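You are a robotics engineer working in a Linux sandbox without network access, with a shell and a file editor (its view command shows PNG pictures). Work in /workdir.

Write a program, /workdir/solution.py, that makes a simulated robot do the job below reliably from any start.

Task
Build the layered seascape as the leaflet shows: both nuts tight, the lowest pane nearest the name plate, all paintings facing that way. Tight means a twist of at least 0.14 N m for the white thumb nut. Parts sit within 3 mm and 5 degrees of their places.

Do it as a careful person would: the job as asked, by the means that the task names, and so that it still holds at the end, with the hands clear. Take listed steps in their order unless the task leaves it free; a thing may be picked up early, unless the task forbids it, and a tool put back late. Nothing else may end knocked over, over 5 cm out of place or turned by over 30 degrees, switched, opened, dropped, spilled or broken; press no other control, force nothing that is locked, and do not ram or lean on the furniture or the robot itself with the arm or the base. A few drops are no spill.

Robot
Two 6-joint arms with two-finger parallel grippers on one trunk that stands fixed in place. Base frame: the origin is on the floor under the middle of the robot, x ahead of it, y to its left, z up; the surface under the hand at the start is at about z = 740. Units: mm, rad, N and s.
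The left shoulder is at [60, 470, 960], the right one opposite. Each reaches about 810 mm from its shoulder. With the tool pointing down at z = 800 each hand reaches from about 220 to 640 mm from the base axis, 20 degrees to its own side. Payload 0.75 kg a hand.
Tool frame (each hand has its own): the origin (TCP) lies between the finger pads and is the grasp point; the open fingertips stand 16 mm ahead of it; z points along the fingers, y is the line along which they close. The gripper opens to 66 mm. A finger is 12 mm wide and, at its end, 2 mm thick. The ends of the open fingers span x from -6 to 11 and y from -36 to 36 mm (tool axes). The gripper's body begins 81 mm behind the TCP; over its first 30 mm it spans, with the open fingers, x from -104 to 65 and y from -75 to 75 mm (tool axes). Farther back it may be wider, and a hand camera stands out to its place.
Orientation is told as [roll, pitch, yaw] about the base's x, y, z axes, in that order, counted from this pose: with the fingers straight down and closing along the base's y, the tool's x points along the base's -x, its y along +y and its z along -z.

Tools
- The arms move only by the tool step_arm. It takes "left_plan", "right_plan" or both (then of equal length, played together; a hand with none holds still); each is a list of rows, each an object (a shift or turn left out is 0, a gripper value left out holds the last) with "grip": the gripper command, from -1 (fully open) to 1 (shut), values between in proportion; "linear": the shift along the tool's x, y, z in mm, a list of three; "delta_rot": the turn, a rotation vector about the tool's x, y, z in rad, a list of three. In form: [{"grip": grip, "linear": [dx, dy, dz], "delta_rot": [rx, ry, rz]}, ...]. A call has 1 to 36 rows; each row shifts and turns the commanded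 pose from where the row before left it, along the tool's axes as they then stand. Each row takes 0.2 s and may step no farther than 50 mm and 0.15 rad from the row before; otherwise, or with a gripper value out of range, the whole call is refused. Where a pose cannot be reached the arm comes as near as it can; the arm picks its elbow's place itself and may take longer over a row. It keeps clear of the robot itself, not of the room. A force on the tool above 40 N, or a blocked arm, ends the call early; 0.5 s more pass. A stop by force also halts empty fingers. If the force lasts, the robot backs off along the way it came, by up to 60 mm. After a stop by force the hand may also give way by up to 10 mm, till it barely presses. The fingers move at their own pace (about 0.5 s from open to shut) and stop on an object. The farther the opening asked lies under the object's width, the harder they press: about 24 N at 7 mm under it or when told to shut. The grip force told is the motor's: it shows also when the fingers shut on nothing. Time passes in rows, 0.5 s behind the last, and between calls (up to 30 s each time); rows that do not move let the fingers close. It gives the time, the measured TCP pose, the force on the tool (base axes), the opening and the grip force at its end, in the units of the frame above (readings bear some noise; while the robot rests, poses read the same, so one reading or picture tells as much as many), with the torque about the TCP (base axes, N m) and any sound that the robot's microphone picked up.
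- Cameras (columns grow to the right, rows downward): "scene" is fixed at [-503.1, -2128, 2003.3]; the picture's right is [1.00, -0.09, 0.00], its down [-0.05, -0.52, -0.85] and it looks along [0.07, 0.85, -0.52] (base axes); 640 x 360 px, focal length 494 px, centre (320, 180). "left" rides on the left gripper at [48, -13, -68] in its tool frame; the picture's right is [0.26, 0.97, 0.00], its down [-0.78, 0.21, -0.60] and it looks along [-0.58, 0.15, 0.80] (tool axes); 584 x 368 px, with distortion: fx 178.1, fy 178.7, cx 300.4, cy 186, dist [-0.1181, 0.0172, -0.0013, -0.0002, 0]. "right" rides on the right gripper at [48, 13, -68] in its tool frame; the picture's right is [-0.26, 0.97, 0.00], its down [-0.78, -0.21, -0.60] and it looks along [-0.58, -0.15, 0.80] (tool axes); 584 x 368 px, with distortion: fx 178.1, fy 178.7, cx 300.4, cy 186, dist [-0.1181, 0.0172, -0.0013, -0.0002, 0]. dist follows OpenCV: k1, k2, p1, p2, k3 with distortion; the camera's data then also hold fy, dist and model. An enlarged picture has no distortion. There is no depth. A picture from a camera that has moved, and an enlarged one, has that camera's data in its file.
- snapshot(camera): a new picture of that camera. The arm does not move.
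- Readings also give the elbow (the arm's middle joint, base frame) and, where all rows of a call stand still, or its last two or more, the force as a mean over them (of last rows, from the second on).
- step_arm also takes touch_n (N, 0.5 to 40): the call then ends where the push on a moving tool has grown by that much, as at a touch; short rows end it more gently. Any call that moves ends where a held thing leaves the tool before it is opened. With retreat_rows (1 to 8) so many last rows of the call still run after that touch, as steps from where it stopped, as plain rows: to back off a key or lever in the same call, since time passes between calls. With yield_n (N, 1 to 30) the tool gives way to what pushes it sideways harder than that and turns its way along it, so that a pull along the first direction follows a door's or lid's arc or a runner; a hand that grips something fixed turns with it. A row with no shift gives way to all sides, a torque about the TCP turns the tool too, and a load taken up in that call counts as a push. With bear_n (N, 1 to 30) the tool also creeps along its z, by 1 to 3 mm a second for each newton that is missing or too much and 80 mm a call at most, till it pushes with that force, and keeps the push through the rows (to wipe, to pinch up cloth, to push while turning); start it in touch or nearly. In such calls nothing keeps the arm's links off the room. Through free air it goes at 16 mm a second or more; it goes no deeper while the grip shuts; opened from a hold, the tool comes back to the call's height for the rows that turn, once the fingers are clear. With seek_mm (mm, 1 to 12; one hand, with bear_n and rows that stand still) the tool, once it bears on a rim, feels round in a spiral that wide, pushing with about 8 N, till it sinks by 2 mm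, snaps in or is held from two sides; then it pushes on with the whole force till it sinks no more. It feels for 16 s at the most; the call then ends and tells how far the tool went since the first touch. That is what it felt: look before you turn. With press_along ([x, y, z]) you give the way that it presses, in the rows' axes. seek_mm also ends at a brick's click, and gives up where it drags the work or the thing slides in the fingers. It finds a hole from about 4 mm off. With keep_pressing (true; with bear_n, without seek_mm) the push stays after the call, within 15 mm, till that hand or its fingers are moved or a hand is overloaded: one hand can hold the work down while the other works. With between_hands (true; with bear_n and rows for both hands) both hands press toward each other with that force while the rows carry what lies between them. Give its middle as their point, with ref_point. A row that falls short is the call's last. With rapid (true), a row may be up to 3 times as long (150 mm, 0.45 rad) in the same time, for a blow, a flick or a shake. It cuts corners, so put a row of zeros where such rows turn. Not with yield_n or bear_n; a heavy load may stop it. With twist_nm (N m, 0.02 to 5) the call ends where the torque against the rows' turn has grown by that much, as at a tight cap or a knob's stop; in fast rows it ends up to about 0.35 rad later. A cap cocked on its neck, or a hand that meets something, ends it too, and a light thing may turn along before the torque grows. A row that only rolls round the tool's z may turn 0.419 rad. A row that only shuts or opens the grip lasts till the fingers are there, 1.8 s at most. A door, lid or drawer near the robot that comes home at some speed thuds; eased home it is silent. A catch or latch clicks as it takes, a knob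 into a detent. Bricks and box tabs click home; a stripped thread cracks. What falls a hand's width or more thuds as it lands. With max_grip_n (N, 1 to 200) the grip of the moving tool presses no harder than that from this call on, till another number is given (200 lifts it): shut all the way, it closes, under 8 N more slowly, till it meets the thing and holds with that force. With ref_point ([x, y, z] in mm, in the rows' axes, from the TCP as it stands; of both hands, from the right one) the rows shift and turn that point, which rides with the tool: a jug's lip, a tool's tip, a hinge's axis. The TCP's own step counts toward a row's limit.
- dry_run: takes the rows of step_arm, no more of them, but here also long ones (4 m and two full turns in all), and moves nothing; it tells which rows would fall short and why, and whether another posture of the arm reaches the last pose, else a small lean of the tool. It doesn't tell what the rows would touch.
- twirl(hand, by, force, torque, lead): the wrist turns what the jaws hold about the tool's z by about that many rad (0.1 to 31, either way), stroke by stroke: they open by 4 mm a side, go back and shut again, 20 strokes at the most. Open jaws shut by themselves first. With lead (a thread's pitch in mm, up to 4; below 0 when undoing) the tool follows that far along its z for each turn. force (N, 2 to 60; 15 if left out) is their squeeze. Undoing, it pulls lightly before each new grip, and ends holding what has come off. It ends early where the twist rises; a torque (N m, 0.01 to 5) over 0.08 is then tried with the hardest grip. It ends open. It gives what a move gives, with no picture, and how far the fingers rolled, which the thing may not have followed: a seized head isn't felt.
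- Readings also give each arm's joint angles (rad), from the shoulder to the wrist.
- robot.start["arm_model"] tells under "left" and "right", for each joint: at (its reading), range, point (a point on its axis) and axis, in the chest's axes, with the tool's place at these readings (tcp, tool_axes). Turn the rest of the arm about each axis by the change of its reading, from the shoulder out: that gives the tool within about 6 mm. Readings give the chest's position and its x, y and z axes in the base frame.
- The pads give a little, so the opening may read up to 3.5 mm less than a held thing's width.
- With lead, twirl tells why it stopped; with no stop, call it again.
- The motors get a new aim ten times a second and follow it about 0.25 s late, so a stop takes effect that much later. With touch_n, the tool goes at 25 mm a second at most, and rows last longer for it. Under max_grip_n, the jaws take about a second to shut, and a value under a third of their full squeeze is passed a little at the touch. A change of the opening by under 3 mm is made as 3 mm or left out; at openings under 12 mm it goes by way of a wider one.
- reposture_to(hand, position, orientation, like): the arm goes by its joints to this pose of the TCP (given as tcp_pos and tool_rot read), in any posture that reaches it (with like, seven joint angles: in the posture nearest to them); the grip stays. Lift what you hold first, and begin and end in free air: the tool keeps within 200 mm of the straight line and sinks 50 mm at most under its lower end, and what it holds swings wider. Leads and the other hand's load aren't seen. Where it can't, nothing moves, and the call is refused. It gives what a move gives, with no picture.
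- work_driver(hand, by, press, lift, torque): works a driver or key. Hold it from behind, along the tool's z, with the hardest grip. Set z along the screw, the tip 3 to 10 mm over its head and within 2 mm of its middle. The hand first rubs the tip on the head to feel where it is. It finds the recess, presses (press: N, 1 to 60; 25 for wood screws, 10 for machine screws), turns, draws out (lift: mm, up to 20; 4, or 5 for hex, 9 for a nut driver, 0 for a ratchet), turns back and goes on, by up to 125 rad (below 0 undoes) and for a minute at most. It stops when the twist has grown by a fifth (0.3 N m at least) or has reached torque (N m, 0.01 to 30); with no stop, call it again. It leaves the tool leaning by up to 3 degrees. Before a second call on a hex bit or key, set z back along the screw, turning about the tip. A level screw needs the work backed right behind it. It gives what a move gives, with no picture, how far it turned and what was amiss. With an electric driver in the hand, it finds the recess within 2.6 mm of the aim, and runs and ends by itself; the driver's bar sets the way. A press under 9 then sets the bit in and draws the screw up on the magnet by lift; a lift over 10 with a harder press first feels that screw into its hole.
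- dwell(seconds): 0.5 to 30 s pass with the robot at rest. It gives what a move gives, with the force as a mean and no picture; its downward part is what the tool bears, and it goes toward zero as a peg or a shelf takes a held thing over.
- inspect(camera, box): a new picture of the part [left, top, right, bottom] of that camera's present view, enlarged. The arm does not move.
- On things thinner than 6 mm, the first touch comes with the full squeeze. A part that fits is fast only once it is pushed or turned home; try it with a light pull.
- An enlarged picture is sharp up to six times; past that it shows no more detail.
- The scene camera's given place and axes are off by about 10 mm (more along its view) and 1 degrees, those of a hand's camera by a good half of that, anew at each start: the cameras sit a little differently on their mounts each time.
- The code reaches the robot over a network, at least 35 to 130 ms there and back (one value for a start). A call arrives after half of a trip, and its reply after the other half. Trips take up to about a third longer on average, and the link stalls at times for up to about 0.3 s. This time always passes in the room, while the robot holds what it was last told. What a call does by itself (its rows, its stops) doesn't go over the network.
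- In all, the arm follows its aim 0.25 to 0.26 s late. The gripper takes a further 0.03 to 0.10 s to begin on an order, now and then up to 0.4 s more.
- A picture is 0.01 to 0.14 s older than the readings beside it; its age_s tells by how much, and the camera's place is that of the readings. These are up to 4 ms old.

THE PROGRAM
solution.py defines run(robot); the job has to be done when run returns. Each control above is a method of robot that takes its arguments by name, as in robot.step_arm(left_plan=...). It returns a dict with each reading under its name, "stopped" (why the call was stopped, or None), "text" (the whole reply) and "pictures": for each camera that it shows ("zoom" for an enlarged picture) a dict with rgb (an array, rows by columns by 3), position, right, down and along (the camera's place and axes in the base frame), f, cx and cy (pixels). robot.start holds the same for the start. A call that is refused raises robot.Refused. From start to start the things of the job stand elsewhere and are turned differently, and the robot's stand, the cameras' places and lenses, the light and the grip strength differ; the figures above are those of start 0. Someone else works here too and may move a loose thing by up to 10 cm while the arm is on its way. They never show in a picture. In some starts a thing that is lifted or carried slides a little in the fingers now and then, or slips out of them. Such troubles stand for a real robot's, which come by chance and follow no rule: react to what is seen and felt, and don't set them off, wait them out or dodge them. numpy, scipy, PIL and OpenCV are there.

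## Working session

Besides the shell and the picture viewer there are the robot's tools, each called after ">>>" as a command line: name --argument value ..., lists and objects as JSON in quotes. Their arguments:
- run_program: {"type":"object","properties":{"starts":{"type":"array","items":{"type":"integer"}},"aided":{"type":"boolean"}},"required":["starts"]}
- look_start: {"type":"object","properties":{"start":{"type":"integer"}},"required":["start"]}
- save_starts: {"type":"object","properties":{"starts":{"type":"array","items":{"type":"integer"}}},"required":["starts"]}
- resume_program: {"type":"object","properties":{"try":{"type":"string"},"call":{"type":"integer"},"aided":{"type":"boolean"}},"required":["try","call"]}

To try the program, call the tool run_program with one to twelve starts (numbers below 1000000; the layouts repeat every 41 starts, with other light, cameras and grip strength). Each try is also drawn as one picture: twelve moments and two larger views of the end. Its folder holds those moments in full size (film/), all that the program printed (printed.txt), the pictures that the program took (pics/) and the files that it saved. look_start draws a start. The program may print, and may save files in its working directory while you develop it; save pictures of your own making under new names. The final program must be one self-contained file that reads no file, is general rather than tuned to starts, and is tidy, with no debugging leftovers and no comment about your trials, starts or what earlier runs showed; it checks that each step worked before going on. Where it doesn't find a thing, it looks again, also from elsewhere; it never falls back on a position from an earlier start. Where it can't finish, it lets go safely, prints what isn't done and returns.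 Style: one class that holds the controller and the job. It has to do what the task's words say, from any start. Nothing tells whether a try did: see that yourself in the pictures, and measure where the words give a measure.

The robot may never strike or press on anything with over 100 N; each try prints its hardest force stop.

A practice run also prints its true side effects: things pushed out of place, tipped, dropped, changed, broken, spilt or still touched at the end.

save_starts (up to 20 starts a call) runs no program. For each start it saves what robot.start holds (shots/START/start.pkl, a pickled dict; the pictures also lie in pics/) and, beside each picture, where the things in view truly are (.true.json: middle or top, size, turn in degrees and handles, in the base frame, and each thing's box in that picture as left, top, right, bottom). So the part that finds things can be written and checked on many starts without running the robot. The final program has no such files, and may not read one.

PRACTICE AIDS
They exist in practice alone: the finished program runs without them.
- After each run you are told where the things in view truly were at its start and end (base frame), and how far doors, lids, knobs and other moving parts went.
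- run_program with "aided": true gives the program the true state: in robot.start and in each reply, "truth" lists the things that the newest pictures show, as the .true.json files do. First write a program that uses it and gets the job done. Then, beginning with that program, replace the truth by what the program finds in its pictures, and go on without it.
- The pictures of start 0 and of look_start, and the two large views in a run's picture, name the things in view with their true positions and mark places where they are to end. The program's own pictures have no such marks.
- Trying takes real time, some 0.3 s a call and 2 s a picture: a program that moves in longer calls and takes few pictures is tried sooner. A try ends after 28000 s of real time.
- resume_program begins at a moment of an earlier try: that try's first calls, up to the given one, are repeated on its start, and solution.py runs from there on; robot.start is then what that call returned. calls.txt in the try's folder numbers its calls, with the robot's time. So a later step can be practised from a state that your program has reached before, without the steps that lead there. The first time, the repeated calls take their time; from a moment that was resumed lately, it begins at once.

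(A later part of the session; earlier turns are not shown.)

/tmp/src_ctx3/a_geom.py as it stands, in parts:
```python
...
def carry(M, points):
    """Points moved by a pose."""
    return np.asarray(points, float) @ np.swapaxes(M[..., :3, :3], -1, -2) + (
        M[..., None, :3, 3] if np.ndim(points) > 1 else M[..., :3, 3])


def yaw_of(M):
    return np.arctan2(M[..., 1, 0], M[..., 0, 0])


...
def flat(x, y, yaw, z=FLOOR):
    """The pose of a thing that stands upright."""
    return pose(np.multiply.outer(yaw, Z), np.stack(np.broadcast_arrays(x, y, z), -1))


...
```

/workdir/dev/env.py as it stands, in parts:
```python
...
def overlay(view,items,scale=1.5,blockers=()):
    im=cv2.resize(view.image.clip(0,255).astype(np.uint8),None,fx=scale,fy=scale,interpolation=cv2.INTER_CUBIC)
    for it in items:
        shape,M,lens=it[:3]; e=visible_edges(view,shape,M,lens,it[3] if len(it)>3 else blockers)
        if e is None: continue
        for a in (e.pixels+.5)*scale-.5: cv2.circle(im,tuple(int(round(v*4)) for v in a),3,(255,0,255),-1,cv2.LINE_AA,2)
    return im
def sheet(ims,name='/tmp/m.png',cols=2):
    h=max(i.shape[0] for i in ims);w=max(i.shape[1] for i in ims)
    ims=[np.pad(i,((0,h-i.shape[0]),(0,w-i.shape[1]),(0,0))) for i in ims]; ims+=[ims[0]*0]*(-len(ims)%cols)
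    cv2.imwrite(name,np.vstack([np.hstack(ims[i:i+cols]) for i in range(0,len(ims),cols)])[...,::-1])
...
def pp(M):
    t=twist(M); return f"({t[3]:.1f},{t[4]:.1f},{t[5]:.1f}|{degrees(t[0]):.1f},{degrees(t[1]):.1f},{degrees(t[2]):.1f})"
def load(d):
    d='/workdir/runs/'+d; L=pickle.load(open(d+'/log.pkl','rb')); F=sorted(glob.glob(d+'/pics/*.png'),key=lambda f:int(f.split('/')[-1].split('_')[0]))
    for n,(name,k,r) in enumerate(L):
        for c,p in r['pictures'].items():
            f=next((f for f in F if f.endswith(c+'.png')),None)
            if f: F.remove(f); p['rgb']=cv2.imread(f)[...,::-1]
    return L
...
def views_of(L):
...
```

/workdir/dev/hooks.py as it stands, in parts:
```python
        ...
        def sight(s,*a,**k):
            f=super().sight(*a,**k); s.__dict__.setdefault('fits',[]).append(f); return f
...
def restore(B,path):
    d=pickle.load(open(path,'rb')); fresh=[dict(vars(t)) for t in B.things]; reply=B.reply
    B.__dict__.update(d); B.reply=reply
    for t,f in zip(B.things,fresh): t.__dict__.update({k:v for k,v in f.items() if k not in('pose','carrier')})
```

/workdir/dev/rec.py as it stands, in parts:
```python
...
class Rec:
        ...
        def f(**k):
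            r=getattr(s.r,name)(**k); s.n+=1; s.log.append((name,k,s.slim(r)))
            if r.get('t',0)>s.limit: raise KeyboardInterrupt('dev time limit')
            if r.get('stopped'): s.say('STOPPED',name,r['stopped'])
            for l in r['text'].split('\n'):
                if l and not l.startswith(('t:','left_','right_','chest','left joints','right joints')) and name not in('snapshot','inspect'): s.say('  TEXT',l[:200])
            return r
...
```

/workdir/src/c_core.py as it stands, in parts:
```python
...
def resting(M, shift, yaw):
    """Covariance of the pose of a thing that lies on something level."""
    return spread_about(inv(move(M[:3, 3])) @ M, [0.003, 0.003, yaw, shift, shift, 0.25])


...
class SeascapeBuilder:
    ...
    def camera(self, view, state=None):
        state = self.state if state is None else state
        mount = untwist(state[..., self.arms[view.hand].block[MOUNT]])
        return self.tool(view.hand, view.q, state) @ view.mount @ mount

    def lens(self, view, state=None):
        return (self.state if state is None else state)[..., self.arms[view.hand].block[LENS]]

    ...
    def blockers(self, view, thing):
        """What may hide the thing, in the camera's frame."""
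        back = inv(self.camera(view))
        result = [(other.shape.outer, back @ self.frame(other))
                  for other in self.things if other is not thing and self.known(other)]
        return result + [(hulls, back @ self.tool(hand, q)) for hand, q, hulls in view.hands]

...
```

```bash
cd /workdir && cat > dev/y2.py <<'EOF'
exec(open('/workdir/dev/env.py').read())
exec(open('/workdir/dev/hooks.py').read().split('SHOW=True')[1].split('\n',1)[1])
run='020_start44'
L=load(run); B,V=views_of(L); restore(B,f'/workdir/runs/{run}/ck_found.pkl'); v=next(v for v in V if v.n==38); th=B.rails[0]; P=th.pose; print(pp(P)); mid=th.shape.corners.mean(0); x,y=carry(P,mid)[:2]; th.pose=None; ims=[]
for turn in (0,pi):
    M=flat(x,y,yaw_of(P)+turn); f=B.sight(v,th.shape,lambda _:M,B.blockers(v,th),resting(M,1.5,.02)); print(f.share,f.surprise,pp(B.camera(v)@f.pose))
    ims+=[overlay(v,[(th.shape,inv(B.camera(v))@M,B.lens(v))])[150:480,150:750],overlay(v,[(th.shape,f.pose,f.lens)])[150:480,150:750]]
sheet(ims)
EOF
python3 dev/y2.py
```

```text
(483.9,-100.4,776.1|0.7,-180.0,0.0)
0.14323716022998986 0.907080134382477 (484.0,-111.3,750.5|0.1,0.0,-179.6)
0.46643864264873103 1.3824241826715442 (484.1,-111.9,750.8|-0.0,0.0,0.4)
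```

View /tmp/m.png

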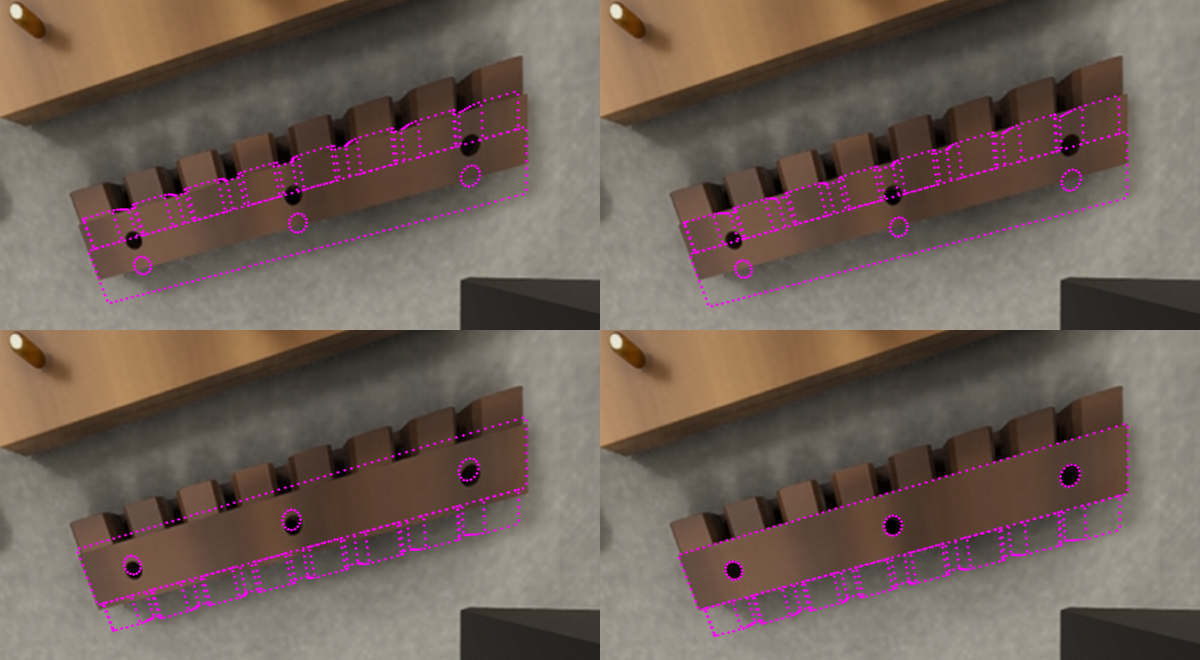

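```bash
cd /workdir/runs && sed -n '/MARK rails/,$p' 020_start52/log.txt | grep " see " | awk '{n=$3; if($4=="pane"){n="P"; $4=""; $0=$0; $1=$1}; split($5,a,"/"); printf "%s:%s%s/%s ", $1, substr($3,1,4), ($4=="True"?"":"!"$4), a[1]"/"a[2]} END{print ""}' | sed 's/\/0\./ ./g' | cut -c1-3000; sed -n '/MARK nuts/,/MARK sand/p' 020_start52/log.txt | grep -v "\-> \.\.\|TRUE [^s]" | cut -c1-170 | head -50
```

```text
112:base .73/506 120:base .76/532 120:ligh!bar/True/ 122:nut!False .01/31 132:nut .74/63 134:nut .82/31 141:nut .70/36 141:base .79/543 143:nut .78/36 143:base .78/560 148:nut .23/34 148:base .74/456 183:base .34/537 183:nut .85/31 185:nut .77/32 193:nut .68/36 193:base .69/445 195:nut .80/37 195:base .67/465 200:nut .67/37 200:base .72/489 229:base!False .33/360 232:base .67/241 232:nut .84/26 234:boar .90/159 234:sand .70/84 242:sand .61/71 242:base .70/331 244:sand .67/71 244:base .65/356 252:sand .35/71 252:base .66/347 254:sand .67/68 254:base .68/332 260:sand .82/63 260:base .67/446 263:base .71/414 263:sand .85/85 266:boar .84/150 266:surf .58/83 273:surf .88/66 273:base .63/307 275:surf .88/66 275:base .63/309 281:surf .82/63 281:base .64/353 284:base .68/366 284:surf .78/91 286:boar .83/199 286:wave .77/83 294:wave .82/72 294:base .68/276 296:wave .81/72 296:base .70/275 302:wave .83/69 302:base .70/284 305:base .71/321 305:wave .85/83 308:boar .78/171 308:boat .57/90 315:boat .60/72 315:base .67/207 317:boat .62/72 317:base .66/207 323:boat .60/69 323:base .73/204 326:base .73/216 326:boat .75/89 328:boar .78/210 328:ligh .59/86 335:ligh .74/70 335:base .71/168 337:ligh .76/71 337:base .70/166 343:ligh .79/68 343:base .74/156 346:base .71/171 346:ligh .80/89 348:boar .91/203 348:hill .67/85 356:hill .77/72 356:base .76/126 358:hill .83/72 358:base .78/123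 364:hill .85/69 364:base .78/136 367:base .71/136 367:hill .78/85 370:boar .78/160 370:suns .41/89 377:suns .54/69 377:base .80/65 379:suns .70/73 379:base .79/68 385:suns .61/69 385:base .77/49 388:base .81/67 388:suns .60/87 
232 MARK nuts t 453.2
232 MOUNT sand pane
232 STAGE sand pane
232 PLAN sand pane ('right', 0, -0.1, '(4.2,0.0,45.5|0.0,8.0,0.0)')
232 PICK sand pane
232 TAKE_HOLD sand pane
233  travel right True [ 345.66 -301.71  830.29] miss [ 0.23 -0.18 -2.36]
234   see board True 0.90/159/1.6 moved (1.7,0.0,0.9|0.1,-0.1,-0.1) pose (546.0,-22.7,750.0|0.0,-0.0,0.0)
234   see sand pane True 0.70/84/0.8 0.70/84/0.7 0.71/83/0.6 moved (0.4,0.2,-0.2|-0.4,0.0,-0.0) pose (-199.9,-275.4,-0.1|-0.3,0.3,-90.0)
235   glide right True miss [-0.95 -0.89 -1.67] [-0.19  0.13  0.19] F [-0.4, 1.1, 5.9] op 21.2 
236   glide right True miss [-0.57 -0.9  -0.57] [-0.09  0.16  0.24] F [0.1, 1.0, 6.2] op 21.2 
237   glide right True miss [-0.04 -0.36  0.18] [-0.02  0.06  0.03] F [2.8, 0.6, 6.5] op 21.2 
238   grip right 0 -> 4.3 22.6
238 TAKE_HOLD -> True
239   glide right True miss [-0.88 -0.99 -1.14] [-0.3   0.05 -0.17] F [1.2, 0.1, -10.6] op 4.2 in base (-25.8,-302.2,34.5|-0.8,0.1,-85.1)
239 PICK -> True
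239 INSERT right
239 APPROACH right
240  travel left True [ 300.  330. 1000.] miss [ 1.08 -0.98  0.97]
241  travel right True [330.79  -1.17 867.  ] miss [-0.39  2.09 -0.67]
242     TRUE sand pane [336.0, 12.0, 848.0] yaw -94.0 z [817.0, 878.0] tilt=5
242   see sand pane True 0.61/71/0.7 0.62/71/0.4 0.62/71/0.2 moved (0.6,0.0,0.1|0.0,0.1,0.0) pose (-2.2,0.0,45.6|0.0,172.1,-0.0)
242   see base True 0.70/331/1.1 0.70/331/0.9 0.70/331/0.7 moved (-0.9,-1.0,-0.1|-0.1,0.1,0.0) pose (396.8,-1.0,749.9|0.2,-0.0,-5.0)
243   glide right True miss [-0.34  0.2  -0.06] [ 0.08  0.12 -0.08] F [2.8, 0.8, 3.8] op 4.2 in base (-66.4,2.7,63.2|3.9,4.1,-90.0)
244     TRUE sand pane [335.0, 10.0, 839.0] yaw -95.0 z [808.0, 869.0] tilt=5
244   see sand pane True 0.67/71/0.5 0.68/71/0.4 0.68/72/0.6 moved (0.1,-0.0,-0.1|0.0,0.0,0.0) pose (-2.3,0.0,45.7|0.0,172.1,-0.0)
244   see base True 0.65/356/0.9 0.65/356/0.8 0.66/352/1.3 moved (-0.1,-0.3,-0.2|-0.0,-0.0,0.0) pose (396.8,-1.1,749.9|0.2,-0.1,-5.0)
245   glide right True miss [-0.29 -0.23  0.01] [ 0.06  0.05 -0.02] F [1.8, 2.3, 5.0] op 4.2 in base (-66.3,2.3,56.2|3.9,4.0,-90.0)
245 APPROACH -> None
246   glide right True miss [-0.14 -0.35  1.2 ] [ 0.17 -0.13  0.21] F [1.9, 0.9, 6.2] op 4.2 in base (-66.0,2.3,49.0|4.2,4.0,-89.7)
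247   glide right True miss [-0.36  2.04  1.28] [ 0.39 -0.16  0.51] F [10.9, 18.4, -5.0] op 4.2 in base (-66.5,0.3,49.1|4.3,4.2,-89.4)
248   glide right True miss [-0.24  0.88  3.48] [ 0.45 -0.07  0.21] F [-6.1, -8.5, 0.5] op 4.2 in base (-66.3,0.0,44.6|1.2,1.1,-89.8)
249   glide right True miss [-0.02 -0.23  4.72] [0.42 0.1  0.11] F [-8.7, -16.0, 4.6] op 4.2 in base (-66.1,0.1,36.7|0.2,0.4,-89.9)
250   glide right True miss [-0.64 -0.23 -0.96] [-0.21  0.29 -0.09] F [0.8, 0.5, -8.7] op 4.2 in base (-66.9,-0.3,62.8|-0.2,0.5,-90.0)
250 APPROACH right
251  travel right True [330.41  -1.14 867.13] miss [-1.94 -0.07 -1.5 ]
252     TRUE sand pane [334.0, 9.0, 839.0] yaw -94.0 z [810.0, 869.0] tilt=4
252   see sand pane True 0.35/71/2.4 0.68/67/2.8 0.71/64/1.0 moved (2.2,0.1,-4.7|-0.0,-0.6,-0.1) pose (-5.1,0.1,50.1|-0.1,171.5,0.0)
252   see base True 0.66/347/0.8 0.66/347/0.9 0.68/365/1.0 moved (0.0,-0.3,-0.0|-0.0,-0.0,0.0) pose (396.8,-1.2,749.9|0.2,-0.1,-5.0)
253   glide right True miss [-1.49 -0.1   0.25] [0.11 0.3  0.14] F [9.5, 15.3, -2.5] op 4.2 in base (-67.8,2.4,63.5|3.7,4.2,-89.8)
254     TRUE sand pane [334.0, 10.0, 836.0] yaw -94.0 z [806.0, 867.0] tilt=5
254   see sand pane True 0.67/68/0.7 0.68/67/0.6 0.69/69/0.4 moved (-0.1,-0.0,-0.4|-0.0,-0.1,0.0) pose (-5.1,0.1,50.5|-0.0,171.4,0.1)
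254   see base True 0.68/332/1.8 0.69/326/1.5 0.67/335/1.3 moved (-0.4,-0.8,-0.8|-0.1,0.1,-0.0) pose (396.8,-1.2,749.9|0.2,-0.1,-5.0)
255   glide right True miss [-0.39 -0.07 -0.1 ] [ 0.17  0.07 -0.09] F [-2.5, -2.7, 3.3] op 4.2 in base (-66.4,2.5,56.1|4.0,4.1,-90.0)
255 APPROACH -> None
256   glide right True miss [ 0.28 -0.23  0.69] [0.05 0.05 0.1 ] F [0.6, 1.7, 3.9] op 4.2 in base (-65.8,2.3,48.4|3.9,4.0,-89.8)
257   glide right True miss [-0.1   0.54 -0.42] [ 0.03 -0.19  0.29] F [11.4, 19.3, -5.3] op 4.2 in base (-66.0,-1.4,47.3|4.1,3.8,-89.6)
258   glide right True miss [-0.52 -0.71  1.59] [ 0.19 -0.33  0.13] F [-7.0, -11.8, 0.7] op 4.2 in base (-66.2,-1.8,42.7|1.2,0.7,-89.9)
259   glide right True miss [-0.31 -1.66  0.56] [-0.12  0.02  0.06] F [-8.2, -14.9, 0.0] op 4.2 in base (-66.2,-1.8,32.6|-0.1,-0.1,-89.9)
259 ENTERED right
```

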